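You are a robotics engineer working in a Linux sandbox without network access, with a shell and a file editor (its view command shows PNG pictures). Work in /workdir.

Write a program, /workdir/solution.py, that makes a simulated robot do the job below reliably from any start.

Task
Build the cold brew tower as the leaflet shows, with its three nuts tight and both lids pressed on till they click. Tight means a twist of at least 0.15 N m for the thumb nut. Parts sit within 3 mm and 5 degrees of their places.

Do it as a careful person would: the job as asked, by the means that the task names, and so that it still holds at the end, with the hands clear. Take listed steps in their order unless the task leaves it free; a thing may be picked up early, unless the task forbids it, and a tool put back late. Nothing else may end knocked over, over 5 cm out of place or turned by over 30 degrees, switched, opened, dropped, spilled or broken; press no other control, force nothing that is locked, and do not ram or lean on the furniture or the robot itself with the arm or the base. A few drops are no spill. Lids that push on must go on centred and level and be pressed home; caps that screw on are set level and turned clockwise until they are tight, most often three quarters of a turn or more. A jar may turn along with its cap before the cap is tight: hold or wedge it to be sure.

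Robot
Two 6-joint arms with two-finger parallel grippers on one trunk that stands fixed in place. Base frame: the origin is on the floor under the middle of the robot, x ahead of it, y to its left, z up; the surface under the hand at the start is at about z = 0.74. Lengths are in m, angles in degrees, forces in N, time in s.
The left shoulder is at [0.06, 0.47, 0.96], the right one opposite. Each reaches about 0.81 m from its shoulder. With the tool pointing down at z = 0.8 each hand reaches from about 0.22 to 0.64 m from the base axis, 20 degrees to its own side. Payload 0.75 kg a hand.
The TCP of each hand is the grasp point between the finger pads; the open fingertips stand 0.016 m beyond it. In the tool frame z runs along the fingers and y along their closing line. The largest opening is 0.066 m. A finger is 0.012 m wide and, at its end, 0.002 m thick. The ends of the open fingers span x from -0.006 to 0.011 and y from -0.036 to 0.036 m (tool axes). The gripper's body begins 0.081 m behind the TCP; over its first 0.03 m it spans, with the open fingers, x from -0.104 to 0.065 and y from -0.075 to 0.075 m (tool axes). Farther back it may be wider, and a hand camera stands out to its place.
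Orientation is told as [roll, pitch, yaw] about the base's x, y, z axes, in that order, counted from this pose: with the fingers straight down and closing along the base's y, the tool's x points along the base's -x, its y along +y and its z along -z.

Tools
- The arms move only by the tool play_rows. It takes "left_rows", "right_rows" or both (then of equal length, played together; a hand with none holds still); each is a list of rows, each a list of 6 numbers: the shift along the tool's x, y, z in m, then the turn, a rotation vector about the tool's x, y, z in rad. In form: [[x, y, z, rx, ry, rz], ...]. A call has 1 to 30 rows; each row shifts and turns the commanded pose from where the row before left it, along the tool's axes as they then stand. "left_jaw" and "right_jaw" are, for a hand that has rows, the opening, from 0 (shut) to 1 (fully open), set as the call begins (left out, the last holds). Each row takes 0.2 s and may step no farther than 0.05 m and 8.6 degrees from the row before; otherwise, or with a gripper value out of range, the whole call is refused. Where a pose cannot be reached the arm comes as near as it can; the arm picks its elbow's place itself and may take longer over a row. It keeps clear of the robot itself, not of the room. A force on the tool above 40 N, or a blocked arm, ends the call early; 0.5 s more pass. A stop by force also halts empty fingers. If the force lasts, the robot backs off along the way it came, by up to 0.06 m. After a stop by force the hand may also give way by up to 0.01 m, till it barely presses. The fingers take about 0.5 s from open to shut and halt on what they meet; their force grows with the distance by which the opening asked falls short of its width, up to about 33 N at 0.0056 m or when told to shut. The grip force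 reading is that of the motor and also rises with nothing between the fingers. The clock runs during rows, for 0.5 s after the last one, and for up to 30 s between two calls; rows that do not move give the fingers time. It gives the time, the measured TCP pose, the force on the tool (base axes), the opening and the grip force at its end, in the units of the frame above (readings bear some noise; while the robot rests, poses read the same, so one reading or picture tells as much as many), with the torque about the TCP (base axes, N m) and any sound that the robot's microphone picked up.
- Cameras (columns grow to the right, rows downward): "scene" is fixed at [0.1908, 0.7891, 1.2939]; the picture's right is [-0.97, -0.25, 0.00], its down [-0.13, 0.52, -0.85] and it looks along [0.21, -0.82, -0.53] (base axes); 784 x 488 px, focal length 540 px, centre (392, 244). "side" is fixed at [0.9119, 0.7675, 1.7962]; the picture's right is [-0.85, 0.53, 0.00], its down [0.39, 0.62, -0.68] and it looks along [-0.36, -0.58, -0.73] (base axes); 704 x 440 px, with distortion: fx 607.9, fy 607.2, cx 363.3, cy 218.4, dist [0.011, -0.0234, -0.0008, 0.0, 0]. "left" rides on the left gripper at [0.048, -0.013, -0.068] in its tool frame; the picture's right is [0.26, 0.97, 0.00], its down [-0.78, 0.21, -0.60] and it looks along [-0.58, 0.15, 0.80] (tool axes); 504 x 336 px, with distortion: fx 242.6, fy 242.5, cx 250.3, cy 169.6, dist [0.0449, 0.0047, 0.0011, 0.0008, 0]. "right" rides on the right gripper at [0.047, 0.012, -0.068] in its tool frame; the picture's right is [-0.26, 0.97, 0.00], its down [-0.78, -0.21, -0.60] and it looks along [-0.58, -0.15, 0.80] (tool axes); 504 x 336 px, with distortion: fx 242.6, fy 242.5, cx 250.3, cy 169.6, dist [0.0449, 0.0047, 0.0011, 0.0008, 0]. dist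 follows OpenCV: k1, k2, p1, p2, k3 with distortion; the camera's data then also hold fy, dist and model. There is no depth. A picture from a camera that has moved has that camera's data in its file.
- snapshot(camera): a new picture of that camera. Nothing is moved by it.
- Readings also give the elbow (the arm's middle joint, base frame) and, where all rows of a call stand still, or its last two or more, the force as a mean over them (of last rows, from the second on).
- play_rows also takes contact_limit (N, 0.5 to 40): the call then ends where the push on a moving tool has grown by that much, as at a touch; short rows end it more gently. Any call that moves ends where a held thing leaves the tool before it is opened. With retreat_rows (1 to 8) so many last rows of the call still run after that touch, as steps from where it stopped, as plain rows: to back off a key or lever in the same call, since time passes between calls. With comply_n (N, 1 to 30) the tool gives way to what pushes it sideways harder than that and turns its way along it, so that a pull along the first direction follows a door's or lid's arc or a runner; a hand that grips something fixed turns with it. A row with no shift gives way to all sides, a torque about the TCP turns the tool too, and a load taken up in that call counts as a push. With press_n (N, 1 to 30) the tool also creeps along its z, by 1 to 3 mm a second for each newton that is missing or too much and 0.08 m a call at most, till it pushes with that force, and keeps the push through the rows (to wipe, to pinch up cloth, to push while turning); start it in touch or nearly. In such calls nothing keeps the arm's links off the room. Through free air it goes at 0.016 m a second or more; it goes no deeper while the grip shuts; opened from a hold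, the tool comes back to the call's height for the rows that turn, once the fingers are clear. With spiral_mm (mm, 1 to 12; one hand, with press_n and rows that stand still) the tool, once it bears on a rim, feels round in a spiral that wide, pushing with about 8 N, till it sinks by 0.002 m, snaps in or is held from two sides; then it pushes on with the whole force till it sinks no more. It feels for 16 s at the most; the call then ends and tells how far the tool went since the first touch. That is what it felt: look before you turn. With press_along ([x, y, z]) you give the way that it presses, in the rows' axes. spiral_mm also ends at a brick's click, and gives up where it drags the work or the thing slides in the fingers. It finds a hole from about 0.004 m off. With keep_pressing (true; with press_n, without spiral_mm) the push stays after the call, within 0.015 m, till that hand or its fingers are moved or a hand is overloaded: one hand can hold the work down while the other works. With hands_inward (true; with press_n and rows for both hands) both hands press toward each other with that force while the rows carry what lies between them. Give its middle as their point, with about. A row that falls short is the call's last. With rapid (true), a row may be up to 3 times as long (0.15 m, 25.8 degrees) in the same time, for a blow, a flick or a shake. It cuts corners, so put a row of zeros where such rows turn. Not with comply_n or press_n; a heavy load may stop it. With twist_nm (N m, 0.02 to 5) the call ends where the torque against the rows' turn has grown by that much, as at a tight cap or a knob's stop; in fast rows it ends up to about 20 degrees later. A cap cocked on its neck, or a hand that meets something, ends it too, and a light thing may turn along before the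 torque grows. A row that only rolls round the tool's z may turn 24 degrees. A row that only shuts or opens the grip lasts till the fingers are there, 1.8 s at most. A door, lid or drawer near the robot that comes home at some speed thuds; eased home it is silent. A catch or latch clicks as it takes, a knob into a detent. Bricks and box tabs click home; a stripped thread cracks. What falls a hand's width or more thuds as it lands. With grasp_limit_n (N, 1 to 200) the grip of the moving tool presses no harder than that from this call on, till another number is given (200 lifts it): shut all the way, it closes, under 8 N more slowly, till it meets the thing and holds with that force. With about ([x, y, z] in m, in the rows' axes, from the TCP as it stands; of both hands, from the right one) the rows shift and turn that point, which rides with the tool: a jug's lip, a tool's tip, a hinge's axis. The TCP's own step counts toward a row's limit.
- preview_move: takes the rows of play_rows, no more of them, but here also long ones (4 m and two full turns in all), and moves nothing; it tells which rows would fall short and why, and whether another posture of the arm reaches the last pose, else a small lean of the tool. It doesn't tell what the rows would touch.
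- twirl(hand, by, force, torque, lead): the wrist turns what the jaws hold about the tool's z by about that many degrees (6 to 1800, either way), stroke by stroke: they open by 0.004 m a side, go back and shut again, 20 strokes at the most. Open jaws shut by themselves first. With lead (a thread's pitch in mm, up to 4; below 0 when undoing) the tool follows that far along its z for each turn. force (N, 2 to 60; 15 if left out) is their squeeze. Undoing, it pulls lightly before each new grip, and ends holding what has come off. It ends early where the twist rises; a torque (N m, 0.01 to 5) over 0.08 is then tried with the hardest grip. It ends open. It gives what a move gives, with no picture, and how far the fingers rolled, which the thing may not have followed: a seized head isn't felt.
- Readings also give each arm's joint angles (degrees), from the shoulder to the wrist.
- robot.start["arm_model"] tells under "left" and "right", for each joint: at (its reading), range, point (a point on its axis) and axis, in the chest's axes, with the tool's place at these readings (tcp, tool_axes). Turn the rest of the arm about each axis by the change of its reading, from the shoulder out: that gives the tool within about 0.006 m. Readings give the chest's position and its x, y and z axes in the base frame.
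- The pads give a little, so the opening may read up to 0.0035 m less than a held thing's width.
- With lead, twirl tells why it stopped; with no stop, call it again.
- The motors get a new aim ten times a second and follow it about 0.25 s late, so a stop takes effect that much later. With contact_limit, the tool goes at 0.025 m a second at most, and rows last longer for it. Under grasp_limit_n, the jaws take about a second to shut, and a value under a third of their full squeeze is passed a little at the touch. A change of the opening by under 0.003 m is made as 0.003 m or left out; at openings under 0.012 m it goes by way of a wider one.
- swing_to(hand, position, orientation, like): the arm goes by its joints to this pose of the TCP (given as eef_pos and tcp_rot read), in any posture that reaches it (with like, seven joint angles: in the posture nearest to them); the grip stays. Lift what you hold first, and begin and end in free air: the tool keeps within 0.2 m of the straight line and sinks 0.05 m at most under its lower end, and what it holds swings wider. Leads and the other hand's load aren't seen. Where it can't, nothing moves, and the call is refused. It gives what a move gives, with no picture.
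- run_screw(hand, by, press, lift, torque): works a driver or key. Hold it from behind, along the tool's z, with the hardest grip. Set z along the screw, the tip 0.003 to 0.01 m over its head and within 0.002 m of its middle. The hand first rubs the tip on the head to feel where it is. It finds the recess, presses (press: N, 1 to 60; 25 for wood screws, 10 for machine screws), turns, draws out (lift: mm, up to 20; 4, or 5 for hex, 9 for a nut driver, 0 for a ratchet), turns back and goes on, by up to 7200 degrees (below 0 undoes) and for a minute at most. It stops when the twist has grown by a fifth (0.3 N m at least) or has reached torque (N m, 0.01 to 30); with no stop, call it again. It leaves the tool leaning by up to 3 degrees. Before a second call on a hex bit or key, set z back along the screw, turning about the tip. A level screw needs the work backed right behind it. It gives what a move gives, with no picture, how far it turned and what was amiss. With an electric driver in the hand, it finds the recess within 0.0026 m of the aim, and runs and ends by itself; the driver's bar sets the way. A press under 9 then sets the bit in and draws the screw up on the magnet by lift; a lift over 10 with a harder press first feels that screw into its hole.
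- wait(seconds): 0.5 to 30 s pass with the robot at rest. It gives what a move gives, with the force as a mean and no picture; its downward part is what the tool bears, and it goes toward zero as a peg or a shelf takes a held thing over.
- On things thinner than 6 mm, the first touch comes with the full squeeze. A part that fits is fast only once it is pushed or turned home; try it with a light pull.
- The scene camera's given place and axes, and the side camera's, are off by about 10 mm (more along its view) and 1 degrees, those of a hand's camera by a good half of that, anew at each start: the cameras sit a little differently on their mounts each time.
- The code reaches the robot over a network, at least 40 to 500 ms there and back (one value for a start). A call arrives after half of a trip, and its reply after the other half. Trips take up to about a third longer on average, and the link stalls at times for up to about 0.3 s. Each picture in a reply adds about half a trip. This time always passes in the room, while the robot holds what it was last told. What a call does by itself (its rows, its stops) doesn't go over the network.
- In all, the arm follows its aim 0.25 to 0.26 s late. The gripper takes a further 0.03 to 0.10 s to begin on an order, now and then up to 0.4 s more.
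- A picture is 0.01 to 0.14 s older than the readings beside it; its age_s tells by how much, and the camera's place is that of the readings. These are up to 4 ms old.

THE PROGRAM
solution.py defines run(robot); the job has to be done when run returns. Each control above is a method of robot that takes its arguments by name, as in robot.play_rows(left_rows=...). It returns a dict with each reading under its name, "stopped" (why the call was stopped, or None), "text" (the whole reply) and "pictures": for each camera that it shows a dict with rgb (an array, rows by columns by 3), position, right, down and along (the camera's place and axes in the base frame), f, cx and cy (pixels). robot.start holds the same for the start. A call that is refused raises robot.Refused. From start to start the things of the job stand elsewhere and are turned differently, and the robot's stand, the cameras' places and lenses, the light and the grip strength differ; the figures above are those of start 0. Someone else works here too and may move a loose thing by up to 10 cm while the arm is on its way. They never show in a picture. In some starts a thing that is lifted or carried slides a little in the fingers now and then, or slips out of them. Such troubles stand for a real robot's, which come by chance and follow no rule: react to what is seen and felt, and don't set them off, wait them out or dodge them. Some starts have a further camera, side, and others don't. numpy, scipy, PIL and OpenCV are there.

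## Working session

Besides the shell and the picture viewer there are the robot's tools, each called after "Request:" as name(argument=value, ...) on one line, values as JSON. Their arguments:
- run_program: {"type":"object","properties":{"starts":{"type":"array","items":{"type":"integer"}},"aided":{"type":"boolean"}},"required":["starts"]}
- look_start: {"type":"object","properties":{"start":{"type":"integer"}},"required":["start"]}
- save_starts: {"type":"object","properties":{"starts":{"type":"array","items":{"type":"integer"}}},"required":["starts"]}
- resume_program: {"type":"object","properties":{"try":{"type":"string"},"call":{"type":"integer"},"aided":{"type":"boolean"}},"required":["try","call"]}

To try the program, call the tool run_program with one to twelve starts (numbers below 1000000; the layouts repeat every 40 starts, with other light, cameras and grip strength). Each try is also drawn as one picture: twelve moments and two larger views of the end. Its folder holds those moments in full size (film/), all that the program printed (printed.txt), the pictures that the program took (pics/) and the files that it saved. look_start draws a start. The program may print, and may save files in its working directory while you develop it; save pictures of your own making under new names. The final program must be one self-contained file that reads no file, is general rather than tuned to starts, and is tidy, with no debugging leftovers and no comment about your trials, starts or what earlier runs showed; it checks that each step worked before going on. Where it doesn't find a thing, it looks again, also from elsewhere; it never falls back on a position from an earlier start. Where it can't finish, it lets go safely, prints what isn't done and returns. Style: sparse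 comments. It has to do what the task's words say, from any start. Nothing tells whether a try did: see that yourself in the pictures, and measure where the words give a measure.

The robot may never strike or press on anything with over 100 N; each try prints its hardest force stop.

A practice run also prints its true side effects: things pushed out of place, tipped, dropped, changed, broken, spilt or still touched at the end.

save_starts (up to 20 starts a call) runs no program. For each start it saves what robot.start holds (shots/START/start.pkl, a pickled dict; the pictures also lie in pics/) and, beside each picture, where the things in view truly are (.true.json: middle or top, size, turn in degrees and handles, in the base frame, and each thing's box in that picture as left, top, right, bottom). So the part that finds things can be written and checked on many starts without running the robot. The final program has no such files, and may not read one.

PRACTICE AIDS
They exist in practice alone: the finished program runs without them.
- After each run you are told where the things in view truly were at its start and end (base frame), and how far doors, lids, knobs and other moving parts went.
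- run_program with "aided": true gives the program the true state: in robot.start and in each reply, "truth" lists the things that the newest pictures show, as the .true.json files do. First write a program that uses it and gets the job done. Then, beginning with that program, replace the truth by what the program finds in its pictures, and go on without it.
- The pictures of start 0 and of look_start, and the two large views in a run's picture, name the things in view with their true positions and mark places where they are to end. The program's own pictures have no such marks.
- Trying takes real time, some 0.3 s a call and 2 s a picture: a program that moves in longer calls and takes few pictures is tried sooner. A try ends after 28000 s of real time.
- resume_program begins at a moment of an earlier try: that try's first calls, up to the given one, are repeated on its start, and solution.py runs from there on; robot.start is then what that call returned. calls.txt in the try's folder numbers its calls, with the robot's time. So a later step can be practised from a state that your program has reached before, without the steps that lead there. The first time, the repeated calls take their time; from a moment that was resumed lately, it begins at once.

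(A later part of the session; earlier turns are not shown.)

Request:
run_program(starts=[120,121,122,123,124,125,126,127,128,129,130,131], aided=true)

```text
start 120: the program ran to its end; ended at 1118 s after 482 calls; force stops 0; side effects: none; picture: runs/030_start120/film.png
truly, at the start (base frame, m): tower base middle [0.48, -0.045, 0.858], turned 57.0 degrees; bamboo sleeve middle [0.549, 0.371, 0.792], turned 92.0 degrees; bamboo sleeve middle [0.551, 0.321, 0.792], turned 92.0 degrees; bamboo sleeve middle [0.552, 0.271, 0.792], turned 92.0 degrees; bamboo sleeve middle [0.554, 0.221, 0.792], turned 92.0 degrees; bamboo sleeve middle [0.556, 0.171, 0.792], turned 92.0 degrees; bamboo sleeve middle [0.557, 0.121, 0.792], turned 92.0 degrees; round shelf middle [0.344, 0.318, 0.759], turned -88.0 degrees; round shelf middle [0.349, 0.16, 0.759], turned -88.0 degrees; cork coaster middle [0.313, -0.262, 0.751], turned 90.0 degrees; coffee beaker middle [0.55, -0.254, 0.775], turned 72.0 degrees; narrow brew cup middle [0.541, -0.387, 0.777], turned -105.0 degrees; filter disc middle [0.416, -0.326, 0.776], turned -153.0 degrees; wide water tank middle [0.563, -0.563, 0.776], turned -40.0 degrees; drip needle middle [0.431, -0.461, 0.789], turned 90.0 degrees; thumb nut middle [0.471, 0.323, 0.754], turned 92.0 degrees
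truly, at the end (base frame, m): tower base middle [0.338, -0.025, 0.858], turned 31.0 degrees; bamboo sleeve middle [0.549, 0.371, 0.792], turned 92.0 degrees; bamboo sleeve middle [0.551, 0.321, 0.792], turned 92.0 degrees; bamboo sleeve middle [0.552, 0.271, 0.792], turned 92.0 degrees; bamboo sleeve middle [0.554, 0.221, 0.792], turned 92.0 degrees; bamboo sleeve middle [0.556, 0.171, 0.792], turned 92.0 degrees; bamboo sleeve middle [0.539, 0.114, 0.754], turned 73.0 degrees; round shelf middle [0.344, 0.318, 0.759], turned -88.0 degrees; round shelf middle [0.349, 0.16, 0.759], turned -88.0 degrees; cork coaster middle [0.313, -0.262, 0.751], turned 90.0 degrees; coffee beaker middle [0.512, -0.158, 0.77], turned -95.0 degrees; narrow brew cup middle [0.541, -0.387, 0.777], turned -105.0 degrees; filter disc middle [0.416, -0.326, 0.776], turned -153.0 degrees; wide water tank middle [0.563, -0.563, 0.776], turned -40.0 degrees; drip needle middle [0.431, -0.461, 0.789], turned 90.0 degrees; thumb nut middle [0.471, 0.323, 0.754], turned 92.0 degrees
se KeyboardInterrupt('dev cap')
                                                                                                                                                                                                              ^^^^^^^^^^^^^^^^^^^^^^^^^^^^^^^^^^
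KeyboardInterrupt: dev cap

[482 1117 1719] real 1719 cpu 260

start 121: the program ran to its end; ended at 892 s after 403 calls; force stops 0; side effects: none; picture: runs/030_start121/film.png
truly, at the start (base frame, m): tower base middle [0.388, 0.056, 0.858], turned -83.0 degrees; bamboo sleeve middle [0.558, 0.472, 0.792], turned 90.0 degrees; bamboo sleeve middle [0.558, 0.422, 0.792], turned 90.0 degrees; bamboo sleeve middle [0.558, 0.372, 0.792], turned 90.0 degrees; bamboo sleeve middle [0.559, 0.322, 0.792], turned 90.0 degrees; bamboo sleeve middle [0.559, 0.272, 0.792], turned 90.0 degrees; bamboo sleeve middle [0.559, 0.222, 0.792], turned 90.0 degrees; round shelf middle [0.351, 0.424, 0.759], turned -90.0 degrees; round shelf middle [0.352, 0.266, 0.759], turned -90.0 degrees; cork coaster middle [0.31, -0.137, 0.751], turned -1.0 degrees; coffee beaker middle [0.556, -0.144, 0.775], turned -45.0 degrees; narrow brew cup middle [0.568, -0.297, 0.777], turned -98.0 degrees; filter disc middle [0.656, -0.368, 0.771], turned 79.0 degrees; wide water tank middle [0.458, -0.446, 0.776], turned -79.0 degrees; drip needle middle [0.45, -0.364, 0.789], turned 90.0 degrees; thumb nut middle [0.478, 0.426, 0.754], turned 90.0 degrees
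truly, at the end (base frame, m): tower base middle [0.336, -0.013, 0.858], turned -89.0 degrees; bamboo sleeve middle [0.558, 0.472, 0.792], turned 90.0 degrees; bamboo sleeve middle [0.558, 0.422, 0.792], turned 90.0 degrees; bamboo sleeve middle [0.558, 0.372, 0.792], turned 90.0 degrees; bamboo sleeve middle [0.559, 0.322, 0.792], turned 90.0 degrees; bamboo sleeve middle [0.559, 0.272, 0.792], turned 90.0 degrees; bamboo sleeve middle [0.559, 0.222, 0.792], turned 90.0 degrees; round shelf middle [0.351, 0.424, 0.759], turned -90.0 degrees; round shelf middle [0.352, 0.266, 0.759], turned -90.0 degrees; cork coaster middle [0.31, -0.137, 0.751], turned -1.0 degrees; coffee beaker middle [0.556, -0.144, 0.775], turned -45.0 degrees; narrow brew cup middle [0.454, -0.055, 0.772], turned -129.0 degrees; filter disc middle [0.722, -0.296, 0.752], turned 155.0 degrees; wide water tank middle [0.458, -0.446, 0.776], turned -79.0 degrees; drip needle middle [0.45, -0.364, 0.789], turned 90.0 degrees; thumb nut middle [0.478, 0.426, 0.754], turned 90.0 degrees
se KeyboardInterrupt('dev cap')
                                                                                                                                                                                                              ^^^^^^^^^^^^^^^^^^^^^^^^^^^^^^^^^^
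KeyboardInterrupt: dev cap

[403 892 1722] real 1722 cpu 310

start 122: the program ran to its end; ended at 670 s after 316 calls; force stops 0; side effects: tower needle is still touched; picture: runs/030_start122/film.png
truly, at the start (base frame, m): tower base middle [0.54, 0.015, 0.858], turned 110.0 degrees; bamboo sleeve middle [0.602, 0.419, 0.792], turned 89.0 degrees; bamboo sleeve middle [0.601, 0.369, 0.792], turned 89.0 degrees; bamboo sleeve middle [0.6, 0.319, 0.792], turned 89.0 degrees; bamboo sleeve middle [0.6, 0.269, 0.792], turned 89.0 degrees; bamboo sleeve middle [0.599, 0.219, 0.792], turned 89.0 degrees; bamboo sleeve middle [0.598, 0.169, 0.792], turned 89.0 degrees; round shelf middle [0.394, 0.376, 0.759], turned -91.0 degrees; round shelf middle [0.392, 0.218, 0.759], turned -91.0 degrees; cork coaster middle [0.374, -0.208, 0.751], turned 89.0 degrees; coffee beaker middle [0.583, -0.188, 0.775], turned 13.0 degrees; narrow brew cup middle [0.586, -0.278, 0.777], turned -167.0 degrees; filter disc middle [0.497, -0.235, 0.776], turned -37.0 degrees; wide water tank middle [0.44, -0.508, 0.776], turned -5.0 degrees; drip needle middle [0.492, -0.408, 0.789], turned 89.0 degrees; thumb nut middle [0.521, 0.376, 0.754], turned 89.0 degrees
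truly, at the end (base frame, m): tower base middle [0.364, -0.02, 0.858], turned 148.0 degrees; bamboo sleeve middle [0.602, 0.419, 0.792], turned 89.0 degrees; bamboo sleeve middle [0.601, 0.369, 0.792], turned 89.0 degrees; bamboo sleeve middle [0.6, 0.319, 0.792], turned 89.0 degrees; bamboo sleeve middle [0.6, 0.269, 0.792], turned 89.0 degrees; bamboo sleeve middle [0.599, 0.219, 0.792], turned 85.0 degrees; bamboo sleeve middle [0.595, 0.126, 0.763], turned -144.0 degrees; round shelf middle [0.394, 0.376, 0.759], turned -91.0 degrees; round shelf middle [0.392, 0.218, 0.759], turned -91.0 degrees; cork coaster middle [0.374, -0.208, 0.751], turned 89.0 degrees; coffee beaker middle [0.583, -0.188, 0.775], turned 13.0 degrees; narrow brew cup middle [0.586, -0.278, 0.777], turned -167.0 degrees; filter disc middle [0.497, -0.235, 0.776], turned -37.0 degrees; wide water tank middle [0.467, -0.096, 0.776], turned -125.0 degrees; drip needle middle [0.29, -0.524, 1.067], turned 84.0 degrees; thumb nut middle [0.521, 0.376, 0.754], turned 89.0 degrees
While clearing the hands: no place to set the needle down
While clearing the hands: no place to set the needle down
While clearing the hands: no place to set the needle down
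While clearing the hands: no place to set the needle down
While clearing the hands: no place to set the needle down
While clearing the hands: no place to set the needle down
While clearing the hands: no place to set the needle down
While clearing the hands: no place to set the needle down
While clearing the hands: no place to set the needle down
[316 670 935] real 934 cpu 123

start 123: the program ran to its end; ended at 996 s after 388 calls; force stops 0; side effects: none; picture: runs/030_start123/film.png
truly, at the start (base frame, m): tower base middle [0.474, -0.136, 0.858], turned 124.0 degrees; bamboo sleeve middle [0.57, 0.322, 0.792], turned 89.0 degrees; bamboo sleeve middle [0.569, 0.272, 0.792], turned 89.0 degrees; bamboo sleeve middle [0.567, 0.222, 0.792], turned 89.0 degrees; bamboo sleeve middle [0.566, 0.172, 0.792], turned 89.0 degrees; bamboo sleeve middle [0.565, 0.122, 0.792], turned 89.0 degrees; bamboo sleeve middle [0.564, 0.072, 0.792], turned 89.0 degrees; round shelf middle [0.362, 0.281, 0.759], turned -91.0 degrees; round shelf middle [0.358, 0.123, 0.759], turned -91.0 degrees; cork coaster middle [0.324, -0.33, 0.751], turned 88.0 degrees; coffee beaker middle [0.684, -0.473, 0.77], turned -10.0 degrees; narrow brew cup middle [0.539, -0.328, 0.777], turned -41.0 degrees; filter disc middle [0.42, -0.448, 0.776], turned 47.0 degrees; wide water tank middle [0.494, -0.511, 0.781], turned 4.0 degrees; drip needle middle [0.436, -0.533, 0.789], turned 88.0 degrees; thumb nut middle [0.489, 0.279, 0.754], turned 89.0 degrees
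truly, at the end (base frame, m): tower base middle [0.333, -0.045, 0.858], turned 146.0 degrees; bamboo sleeve middle [0.57, 0.322, 0.792], turned 89.0 degrees; bamboo sleeve middle [0.569, 0.272, 0.792], turned 89.0 degrees; bamboo sleeve middle [0.567, 0.222, 0.792], turned 89.0 degrees; bamboo sleeve middle [0.566, 0.172, 0.792], turned 89.0 degrees; bamboo sleeve middle [0.565, 0.122, 0.792], turned 89.0 degrees; bamboo sleeve middle [0.563, 0.095, 0.754], turned -98.0 degrees; round shelf middle [0.362, 0.281, 0.759], turned -91.0 degrees; round shelf middle [0.357, 0.134, 0.759], turned -98.0 degrees; cork coaster middle [0.324, -0.33, 0.751], turned 88.0 degrees; coffee beaker middle [0.732, -0.415, 0.766], turned -35.0 degrees; narrow brew cup middle [0.539, -0.328, 0.777], turned -41.0 degrees; filter disc middle [0.42, -0.448, 0.776], turned 47.0 degrees; wide water tank middle [0.495, -0.511, 0.781], turned 4.0 degrees; drip needle middle [0.436, -0.533, 0.789], turned 88.0 degrees; thumb nut middle [0.489, 0.279, 0.754], turned 89.0 degrees
se KeyboardInterrupt('dev cap')
                                                                                                                                                                                                              ^^^^^^^^^^^^^^^^^^^^^^^^^^^^^^^^^^
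KeyboardInterrupt: dev cap

[388 996 1701] real 1701 cpu 282

start 124: the program ran to its end; ended at 1082 s after 438 calls; force stops 0; side effects: none; picture: runs/030_start124/film.png
truly, at the start (base frame, m): tower base middle [0.48, 0.044, 0.858], turned -99.0 degrees; bamboo sleeve middle [0.561, 0.463, 0.792], turned 92.0 degrees; bamboo sleeve middle [0.562, 0.413, 0.792], turned 92.0 degrees; bamboo sleeve middle [0.564, 0.363, 0.792], turned 92.0 degrees; bamboo sleeve middle [0.566, 0.313, 0.792], turned 92.0 degrees; bamboo sleeve middle [0.567, 0.263, 0.792], turned 92.0 degrees; bamboo sleeve middle [0.569, 0.213, 0.792], turned 92.0 degrees; round shelf middle [0.355, 0.41, 0.759], turned -88.0 degrees; round shelf middle [0.36, 0.253, 0.759], turned -88.0 degrees; cork coaster middle [0.344, -0.188, 0.751], turned -17.0 degrees; coffee beaker middle [0.67, -0.275, 0.77], turned 149.0 degrees; narrow brew cup middle [0.56, -0.125, 0.777], turned 15.0 degrees; filter disc middle [0.57, -0.373, 0.776], turned 67.0 degrees; wide water tank middle [0.45, -0.447, 0.776], turned -68.0 degrees; drip needle middle [0.45, -0.364, 0.789], turned 90.0 degrees; thumb nut middle [0.482, 0.416, 0.754], turned 92.0 degrees
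truly, at the end (base frame, m): tower base middle [0.335, -0.019, 0.858], turned -93.0 degrees; bamboo sleeve middle [0.561, 0.463, 0.792], turned 92.0 degrees; bamboo sleeve middle [0.562, 0.413, 0.792], turned 92.0 degrees; bamboo sleeve middle [0.564, 0.363, 0.792], turned 92.0 degrees; bamboo sleeve middle [0.566, 0.313, 0.792], turned 92.0 degrees; bamboo sleeve middle [0.567, 0.263, 0.792], turned 92.0 degrees; bamboo sleeve middle [0.569, 0.213, 0.792], turned 92.0 degrees; round shelf middle [0.355, 0.41, 0.759], turned -88.0 degrees; round shelf middle [0.36, 0.253, 0.759], turned -88.0 degrees; cork coaster middle [0.344, -0.188, 0.751], turned -17.0 degrees; coffee beaker middle [0.67, -0.275, 0.77], turned 149.0 degrees; narrow brew cup middle [0.39, -0.221, 0.768], turned 13.0 degrees; filter disc middle [0.57, -0.373, 0.776], turned 67.0 degrees; wide water tank middle [0.45, -0.447, 0.776], turned -68.0 degrees; drip needle middle [0.45, -0.364, 0.789], turned 90.0 degrees; thumb nut middle [0.482, 0.416, 0.754], turned 92.0 degrees
se KeyboardInterrupt('dev cap')
                                                                                                                                                                                                              ^^^^^^^^^^^^^^^^^^^^^^^^^^^^^^^^^^
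KeyboardInterrupt: dev cap

[438 1082 1708] real 1708 cpu 267

start 125: the program ran to its end; ended at 1107 s after 534 calls; force stops 0; side effects: none; picture: runs/030_start125/film.png
truly, at the start (base frame, m): tower base middle [0.482, -0.131, 0.858], turned 23.0 degrees; bamboo sleeve middle [0.565, 0.3, 0.792], turned 90.0 degrees; bamboo sleeve middle [0.565, 0.25, 0.792], turned 90.0 degrees; bamboo sleeve middle [0.565, 0.2, 0.792], turned 90.0 degrees; bamboo sleeve middle [0.565, 0.15, 0.792], turned 90.0 degrees; bamboo sleeve middle [0.565, 0.1, 0.792], turned 90.0 degrees; bamboo sleeve middle [0.565, 0.05, 0.792], turned 90.0 degrees; round shelf middle [0.358, 0.254, 0.759], turned -90.0 degrees; round shelf middle [0.358, 0.096, 0.759], turned -90.0 degrees; cork coaster middle [0.332, -0.314, 0.751], turned 64.0 degrees; coffee beaker middle [0.577, -0.295, 0.775], turned -40.0 degrees; narrow brew cup middle [0.659, -0.417, 0.772], turned 27.0 degrees; filter disc middle [0.392, -0.393, 0.776], turned 7.0 degrees; wide water tank middle [0.532, -0.513, 0.781], turned -103.0 degrees; drip needle middle [0.45, -0.526, 0.789], turned 91.0 degrees; thumb nut middle [0.485, 0.255, 0.754], turned 90.0 degrees
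truly, at the end (base frame, m): tower base middle [0.338, -0.071, 0.858], turned 27.0 degrees; bamboo sleeve middle [0.565, 0.3, 0.792], turned 90.0 degrees; bamboo sleeve middle [0.565, 0.25, 0.792], turned 90.0 degrees; bamboo sleeve middle [0.565, 0.2, 0.792], turned 90.0 degrees; bamboo sleeve middle [0.565, 0.15, 0.792], turned 90.0 degrees; bamboo sleeve middle [0.565, 0.1, 0.792], turned 90.0 degrees; bamboo sleeve middle [0.565, 0.05, 0.792], turned 90.0 degrees; round shelf middle [0.358, 0.254, 0.759], turned -90.0 degrees; round shelf middle [0.358, 0.096, 0.759], turned -90.0 degrees; cork coaster middle [0.332, -0.314, 0.751], turned 64.0 degrees; coffee beaker middle [0.577, -0.294, 0.775], turned -40.0 degrees; narrow brew cup middle [0.659, -0.417, 0.772], turned 27.0 degrees; filter disc middle [0.378, -0.231, 0.771], turned -96.0 degrees; wide water tank middle [0.564, -0.185, 0.776], turned -22.0 degrees; drip needle middle [0.45, -0.526, 0.789], turned 91.0 degrees; thumb nut middle [0.485, 0.255, 0.754], turned 90.0 degrees
[534 1107 1401] real 1401 cpu 156

start 126: the program ran to its end; ended at 490 s after 234 calls; force stops 0; side effects: tower needle is still touched; tower needle does not stay where it was left; picture: runs/030_start126/film.png
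truly, at the start (base frame, m): tower base middle [0.497, 0.021, 0.858], turned 83.0 degrees; bamboo sleeve middle [0.542, 0.456, 0.792], turned 90.0 degrees; bamboo sleeve middle [0.542, 0.406, 0.792], turned 90.0 degrees; bamboo sleeve middle [0.542, 0.356, 0.792], turned 90.0 degrees; bamboo sleeve middle [0.542, 0.306, 0.792], turned 90.0 degrees; bamboo sleeve middle [0.542, 0.256, 0.792], turned 90.0 degrees; bamboo sleeve middle [0.542, 0.206, 0.792], turned 90.0 degrees; round shelf middle [0.335, 0.41, 0.759], turned -90.0 degrees; round shelf middle [0.335, 0.252, 0.759], turned -90.0 degrees; cork coaster middle [0.367, -0.158, 0.751], turned -23.0 degrees; coffee beaker middle [0.525, -0.191, 0.775], turned 57.0 degrees; narrow brew cup middle [0.674, -0.273, 0.772], turned 175.0 degrees; filter disc middle [0.662, -0.366, 0.771], turned 98.0 degrees; wide water tank middle [0.466, -0.456, 0.776], turned 175.0 degrees; drip needle middle [0.45, -0.364, 0.789], turned 90.0 degrees; thumb nut middle [0.462, 0.411, 0.754], turned 90.0 degrees
truly, at the end (base frame, m): tower base middle [0.342, -0.017, 0.858], turned 34.0 degrees; bamboo sleeve middle [0.542, 0.456, 0.792], turned 90.0 degrees; bamboo sleeve middle [0.542, 0.406, 0.792], turned 90.0 degrees; bamboo sleeve middle [0.542, 0.356, 0.792], turned 90.0 degrees; bamboo sleeve middle [0.542, 0.306, 0.792], turned 90.0 degrees; bamboo sleeve middle [0.542, 0.256, 0.792], turned 90.0 degrees; bamboo sleeve middle [0.542, 0.206, 0.792], turned 90.0 degrees; round shelf middle [0.335, 0.41, 0.759], turned -90.0 degrees; round shelf middle [0.335, 0.252, 0.759], turned -90.0 degrees; cork coaster middle [0.367, -0.158, 0.751], turned -23.0 degrees; coffee beaker middle [0.525, -0.191, 0.775], turned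 57.0 degrees; narrow brew cup middle [0.674, -0.273, 0.772], turned 175.0 degrees; filter disc middle [0.662, -0.366, 0.771], turned 98.0 degrees; wide water tank middle [0.466, -0.456, 0.776], turned 175.0 degrees; drip needle middle [0.473, -0.1, 0.842], turned 25.0 degrees; thumb nut middle [0.462, 0.411, 0.754], turned 90.0 degrees
While clearing the hands: no place to set the needle down
While clearing the hands: no place to set the needle down
While clearing the hands: no place to set the needle down
se KeyboardInterrupt('dev cap')
                                                                                                                                                                                                              ^^^^^^^^^^^^^^^^^^^^^^^^^^^^^^^^^^
KeyboardInterrupt: dev cap

[234 490 1802] real 1802 cpu 473

start 127: the program ran to its end; ended at 1102 s after 460 calls; force stops 0; side effects: none; picture: runs/030_start127/film.png
truly, at the start (base frame, m): tower base middle [0.497, -0.025, 0.858], turned -125.0 degrees; bamboo sleeve middle [0.609, 0.401, 0.792], turned 90.0 degrees; bamboo sleeve middle [0.609, 0.351, 0.792], turned 90.0 degrees; bamboo sleeve middle [0.609, 0.301, 0.792], turned 90.0 degrees; bamboo sleeve middle [0.609, 0.251, 0.792], turned 90.0 degrees; bamboo sleeve middle [0.609, 0.201, 0.792], turned 90.0 degrees; bamboo sleeve middle [0.609, 0.151, 0.792], turned 90.0 degrees; round shelf middle [0.402, 0.355, 0.759], turned -90.0 degrees; round shelf middle [0.402, 0.197, 0.759], turned -90.0 degrees; cork coaster middle [0.411, -0.394, 0.751], turned -3.0 degrees; coffee beaker middle [0.721, -0.377, 0.77], turned 87.0 degrees; narrow brew cup middle [0.576, -0.347, 0.777], turned -151.0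 degrees; filter disc middle [0.49, -0.279, 0.776], turned -154.0 degrees; wide water tank middle [0.614, -0.439, 0.781], turned -92.0 degrees; drip needle middle [0.49, -0.409, 0.789], turned 90.0 degrees; thumb nut middle [0.529, 0.356, 0.754], turned 90.0 degrees
truly, at the end (base frame, m): tower base middle [0.361, -0.02, 0.858], turned -92.0 degrees; bamboo sleeve middle [0.609, 0.401, 0.792], turned 90.0 degrees; bamboo sleeve middle [0.609, 0.351, 0.792], turned 90.0 degrees; bamboo sleeve middle [0.609, 0.301, 0.792], turned 90.0 degrees; bamboo sleeve middle [0.609, 0.251, 0.792], turned 90.0 degrees; bamboo sleeve middle [0.609, 0.201, 0.792], turned 90.0 degrees; bamboo sleeve middle [0.589, 0.164, 0.768], turned 42.0 degrees; round shelf middle [0.402, 0.355, 0.759], turned -90.0 degrees; round shelf middle [0.402, 0.197, 0.759], turned -90.0 degrees; cork coaster middle [0.411, -0.394, 0.751], turned -3.0 degrees; coffee beaker middle [0.655, -0.097, 0.77], turned 98.0 degrees; narrow brew cup middle [0.576, -0.347, 0.777], turned -151.0 degrees; filter disc middle [0.49, -0.279, 0.776], turned -154.0 degrees; wide water tank middle [0.613, -0.44, 0.781], turned -92.0 degrees; drip needle middle [0.49, -0.409, 0.789], turned 90.0 degrees; thumb nut middle [0.503, 0.314, 0.754], turned 21.0 degrees
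[460 1102 1536] real 1536 cpu 206

start 128: the program ran to its end; ended at 959 s after 373 calls; force stops 0; side effects: none; picture: runs/030_start128/film.png
truly, at the start (base frame, m): tower base middle [0.535, 0.128, 0.858], turned -170.0 degrees; bamboo sleeve middle [0.615, 0.519, 0.792], turned 91.0 degrees; bamboo sleeve middle [0.615, 0.469, 0.792], turned 91.0 degrees; bamboo sleeve middle [0.616, 0.419, 0.792], turned 91.0 degrees; bamboo sleeve middle [0.617, 0.369, 0.792], turned 91.0 degrees; bamboo sleeve middle [0.618, 0.319, 0.792], turned 91.0 degrees; bamboo sleeve middle [0.618, 0.269, 0.792], turned 91.0 degrees; round shelf middle [0.408, 0.47, 0.759], turned -89.0 degrees; round shelf middle [0.411, 0.312, 0.759], turned -89.0 degrees; cork coaster middle [0.419, -0.087, 0.751], turned 34.0 degrees; coffee beaker middle [0.588, -0.11, 0.775], turned -96.0 degrees; narrow brew cup middle [0.725, -0.255, 0.772], turned -161.0 degrees; filter disc middle [0.473, -0.403, 0.771], turned -57.0 degrees; wide water tank middle [0.509, -0.222, 0.781], turned 95.0 degrees; drip needle middle [0.486, -0.29, 0.789], turned 87.0 degrees; thumb nut middle [0.535, 0.473, 0.754], turned 91.0 degrees
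truly, at the end (base frame, m): tower base middle [0.366, 0.072, 0.858], turned 154.0 degrees; bamboo sleeve middle [0.615, 0.519, 0.792], turned 91.0 degrees; bamboo sleeve middle [0.615, 0.469, 0.792], turned 91.0 degrees; bamboo sleeve middle [0.616, 0.419, 0.792], turned 91.0 degrees; bamboo sleeve middle [0.617, 0.369, 0.792], turned 91.0 degrees; bamboo sleeve middle [0.618, 0.318, 0.792], turned 91.0 degrees; bamboo sleeve middle [0.649, 0.295, 0.754], turned 173.0 degrees; round shelf middle [0.408, 0.47, 0.759], turned -89.0 degrees; round shelf middle [0.411, 0.312, 0.759], turned -89.0 degrees; cork coaster middle [0.419, -0.087, 0.751], turned 34.0 degrees; coffee beaker middle [0.588, -0.11, 0.775], turned -96.0 degrees; narrow brew cup middle [0.794, -0.307, 0.763], turned -126.0 degrees; filter disc middle [0.473, -0.403, 0.771], turned -57.0 degrees; wide water tank middle [0.509, -0.222, 0.781], turned 95.0 degrees; drip needle middle [0.487, -0.29, 0.789], turned 87.0 degrees; thumb nut middle [0.535, 0.473, 0.754], turned 91.0 degrees
se KeyboardInterrupt('dev cap')
                                                                                                                                                                                                              ^^^^^^^^^^^^^^^^^^^^^^^^^^^^^^^^^^
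KeyboardInterrupt: dev cap

[373 958 1742] real 1742 cpu 349

start 129: the program ran to its end; ended at 1083 s after 417 calls; force stops 0; side effects: none; picture: runs/030_start129/film.png
truly, at the start (base frame, m): tower base middle [0.5, -0.016, 0.858], turned -155.0 degrees; bamboo sleeve middle [0.615, 0.4, 0.792], turned 90.0 degrees; bamboo sleeve middle [0.615, 0.35, 0.792], turned 90.0 degrees; bamboo sleeve middle [0.615, 0.3, 0.792], turned 90.0 degrees; bamboo sleeve middle [0.615, 0.25, 0.792], turned 90.0 degrees; bamboo sleeve middle [0.615, 0.2, 0.792], turned 90.0 degrees; bamboo sleeve middle [0.615, 0.15, 0.792], turned 90.0 degrees; round shelf middle [0.408, 0.354, 0.759], turned -90.0 degrees; round shelf middle [0.408, 0.196, 0.759], turned -90.0 degrees; cork coaster middle [0.414, -0.232, 0.751], turned 131.0 degrees; coffee beaker middle [0.716, -0.302, 0.77], turned -169.0 degrees; narrow brew cup middle [0.586, -0.185, 0.777], turned 93.0 degrees; filter disc middle [0.529, -0.343, 0.776], turned 114.0 degrees; wide water tank middle [0.544, -0.264, 0.781], turned -111.0 degrees; drip needle middle [0.5, -0.414, 0.789], turned 90.0 degrees; thumb nut middle [0.535, 0.355, 0.754], turned 90.0 degrees
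truly, at the end (base frame, m): tower base middle [0.367, -0.023, 0.858], turned 151.0 degrees; bamboo sleeve middle [0.615, 0.4, 0.792], turned 90.0 degrees; bamboo sleeve middle [0.615, 0.35, 0.792], turned 90.0 degrees; bamboo sleeve middle [0.615, 0.3, 0.792], turned 90.0 degrees; bamboo sleeve middle [0.615, 0.25, 0.792], turned 90.0 degrees; bamboo sleeve middle [0.615, 0.2, 0.792], turned 90.0 degrees; bamboo sleeve middle [0.615, 0.15, 0.792], turned 90.0 degrees; round shelf middle [0.408, 0.354, 0.759], turned -90.0 degrees; round shelf middle [0.408, 0.196, 0.759], turned -90.0 degrees; cork coaster middle [0.414, -0.232, 0.751], turned 131.0 degrees; coffee beaker middle [0.716, -0.302, 0.77], turned -169.0 degrees; narrow brew cup middle [0.586, -0.185, 0.777], turned 93.0 degrees; filter disc middle [0.529, -0.343, 0.776], turned 114.0 degrees; wide water tank middle [0.545, -0.231, 0.78], turned -100.0 degrees; drip needle middle [0.5, -0.414, 0.789], turned 90.0 degrees; thumb nut middle [0.535, 0.355, 0.754], turned 90.0 degrees
se KeyboardInterrupt('dev cap')
                                                                                                                                                                                                              ^^^^^^^^^^^^^^^^^^^^^^^^^^^^^^^^^^
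KeyboardInterrupt: dev cap

[417 1083 1710] real 1710 cpu 299

start 130: the program ran to its end; ended at 767 s after 300 calls; force stops 0; side effects: none; picture: runs/030_start130/film.png
truly, at the start (base frame, m): tower base middle [0.43, -0.121, 0.858], turned 28.0 degrees; bamboo sleeve middle [0.546, 0.303, 0.792], turned 92.0 degrees; bamboo sleeve middle [0.547, 0.253, 0.792], turned 92.0 degrees; bamboo sleeve middle [0.549, 0.203, 0.792], turned 92.0 degrees; bamboo sleeve middle [0.55, 0.153, 0.792], turned 92.0 degrees; bamboo sleeve middle [0.552, 0.103, 0.792], turned 92.0 degrees; bamboo sleeve middle [0.553, 0.053, 0.792], turned 92.0 degrees; round shelf middle [0.34, 0.25, 0.759], turned -88.0 degrees; round shelf middle [0.345, 0.092, 0.759], turned -88.0 degrees; cork coaster middle [0.369, -0.307, 0.751], turned 66.0 degrees; coffee beaker middle [0.517, -0.327, 0.775], turned -26.0 degrees; narrow brew cup middle [0.593, -0.233, 0.772], turned -180.0 degrees; filter disc middle [0.424, -0.436, 0.776], turned 87.0 degrees; wide water tank middle [0.399, -0.608, 0.776], turned 44.0 degrees; drip needle middle [0.45, -0.514, 0.789], turned 90.0 degrees; thumb nut middle [0.467, 0.255, 0.754], turned 92.0 degrees
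truly, at the end (base frame, m): tower base middle [0.336, -0.085, 0.858], turned 29.0 degrees; bamboo sleeve middle [0.546, 0.303, 0.792], turned 92.0 degrees; bamboo sleeve middle [0.547, 0.253, 0.792], turned 92.0 degrees; bamboo sleeve middle [0.549, 0.203, 0.792], turned 92.0 degrees; bamboo sleeve middle [0.55, 0.153, 0.792], turned 92.0 degrees; bamboo sleeve middle [0.552, 0.103, 0.792], turned 92.0 degrees; bamboo sleeve middle [0.553, 0.053, 0.792], turned 92.0 degrees; round shelf middle [0.34, 0.25, 0.759], turned -88.0 degrees; round shelf middle [0.345, 0.092, 0.759], turned -88.0 degrees; cork coaster middle [0.369, -0.307, 0.751], turned 66.0 degrees; coffee beaker middle [0.517, -0.327, 0.775], turned -26.0 degrees; narrow brew cup middle [0.593, -0.233, 0.772], turned -180.0 degrees; filter disc middle [0.417, -0.343, 0.757], turned -64.0 degrees; wide water tank middle [0.399, -0.608, 0.776], turned 44.0 degrees; drip needle middle [0.45, -0.514, 0.789], turned 90.0 degrees; thumb nut middle [0.467, 0.255, 0.754], turned 92.0 degrees
se KeyboardInterrupt('dev cap')
                                                                                                                                                                                                              ^^^^^^^^^^^^^^^^^^^^^^^^^^^^^^^^^^
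KeyboardInterrupt: dev cap

[300 767 1703] real 1702 cpu 337

start 131: the program ran to its end; ended at 1029 s after 480 calls; force stops 0; side effects: none; picture: runs/030_start131/film.png
truly, at the start (base frame, m): tower base middle [0.449, -0.136, 0.858], turned 44.0 degrees; bamboo sleeve middle [0.599, 0.302, 0.792], turned 90.0 degrees; bamboo sleeve middle [0.599, 0.252, 0.792], turned 90.0 degrees; bamboo sleeve middle [0.599, 0.202, 0.792], turned 90.0 degrees; bamboo sleeve middle [0.599, 0.152, 0.792], turned 90.0 degrees; bamboo sleeve middle [0.599, 0.102, 0.792], turned 90.0 degrees; bamboo sleeve middle [0.599, 0.052, 0.792], turned 90.0 degrees; round shelf middle [0.392, 0.256, 0.759], turned -90.0 degrees; round shelf middle [0.392, 0.098, 0.759], turned -90.0 degrees; cork coaster middle [0.407, -0.329, 0.751], turned -165.0 degrees; coffee beaker middle [0.569, -0.311, 0.775], turned 35.0 degrees; narrow brew cup middle [0.731, -0.434, 0.772], turned 162.0 degrees; filter disc middle [0.471, -0.425, 0.776], turned -74.0 degrees; wide water tank middle [0.44, -0.615, 0.776], turned 155.0 degrees; drip needle middle [0.5, -0.513, 0.789], turned 90.0 degrees; thumb nut middle [0.519, 0.257, 0.754], turned 90.0 degrees
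truly, at the end (base frame, m): tower base middle [0.363, -0.078, 0.858], turned 32.0 degrees; bamboo sleeve middle [0.599, 0.302, 0.792], turned 90.0 degrees; bamboo sleeve middle [0.599, 0.252, 0.792], turned 90.0 degrees; bamboo sleeve middle [0.599, 0.202, 0.792], turned 90.0 degrees; bamboo sleeve middle [0.599, 0.152, 0.792], turned 90.0 degrees; bamboo sleeve middle [0.599, 0.102, 0.792], turned 90.0 degrees; bamboo sleeve middle [0.599, 0.052, 0.792], turned 90.0 degrees; round shelf middle [0.392, 0.256, 0.759], turned -90.0 degrees; round shelf middle [0.417, 0.081, 0.759], turned -80.0 degrees; cork coaster middle [0.407, -0.329, 0.751], turned -165.0 degrees; coffee beaker middle [0.569, -0.311, 0.775], turned 35.0 degrees; narrow brew cup middle [0.731, -0.434, 0.772], turned 162.0 degrees; filter disc middle [0.471, -0.425, 0.776], turned -74.0 degrees; wide water tank middle [0.44, -0.615, 0.776], turned 155.0 degrees; drip needle middle [0.483, -0.188, 0.746], turned 128.0 degrees; thumb nut middle [0.519, 0.257, 0.754], turned 90.0 degrees
[480 1029 1258] real 1258 cpu 148
```

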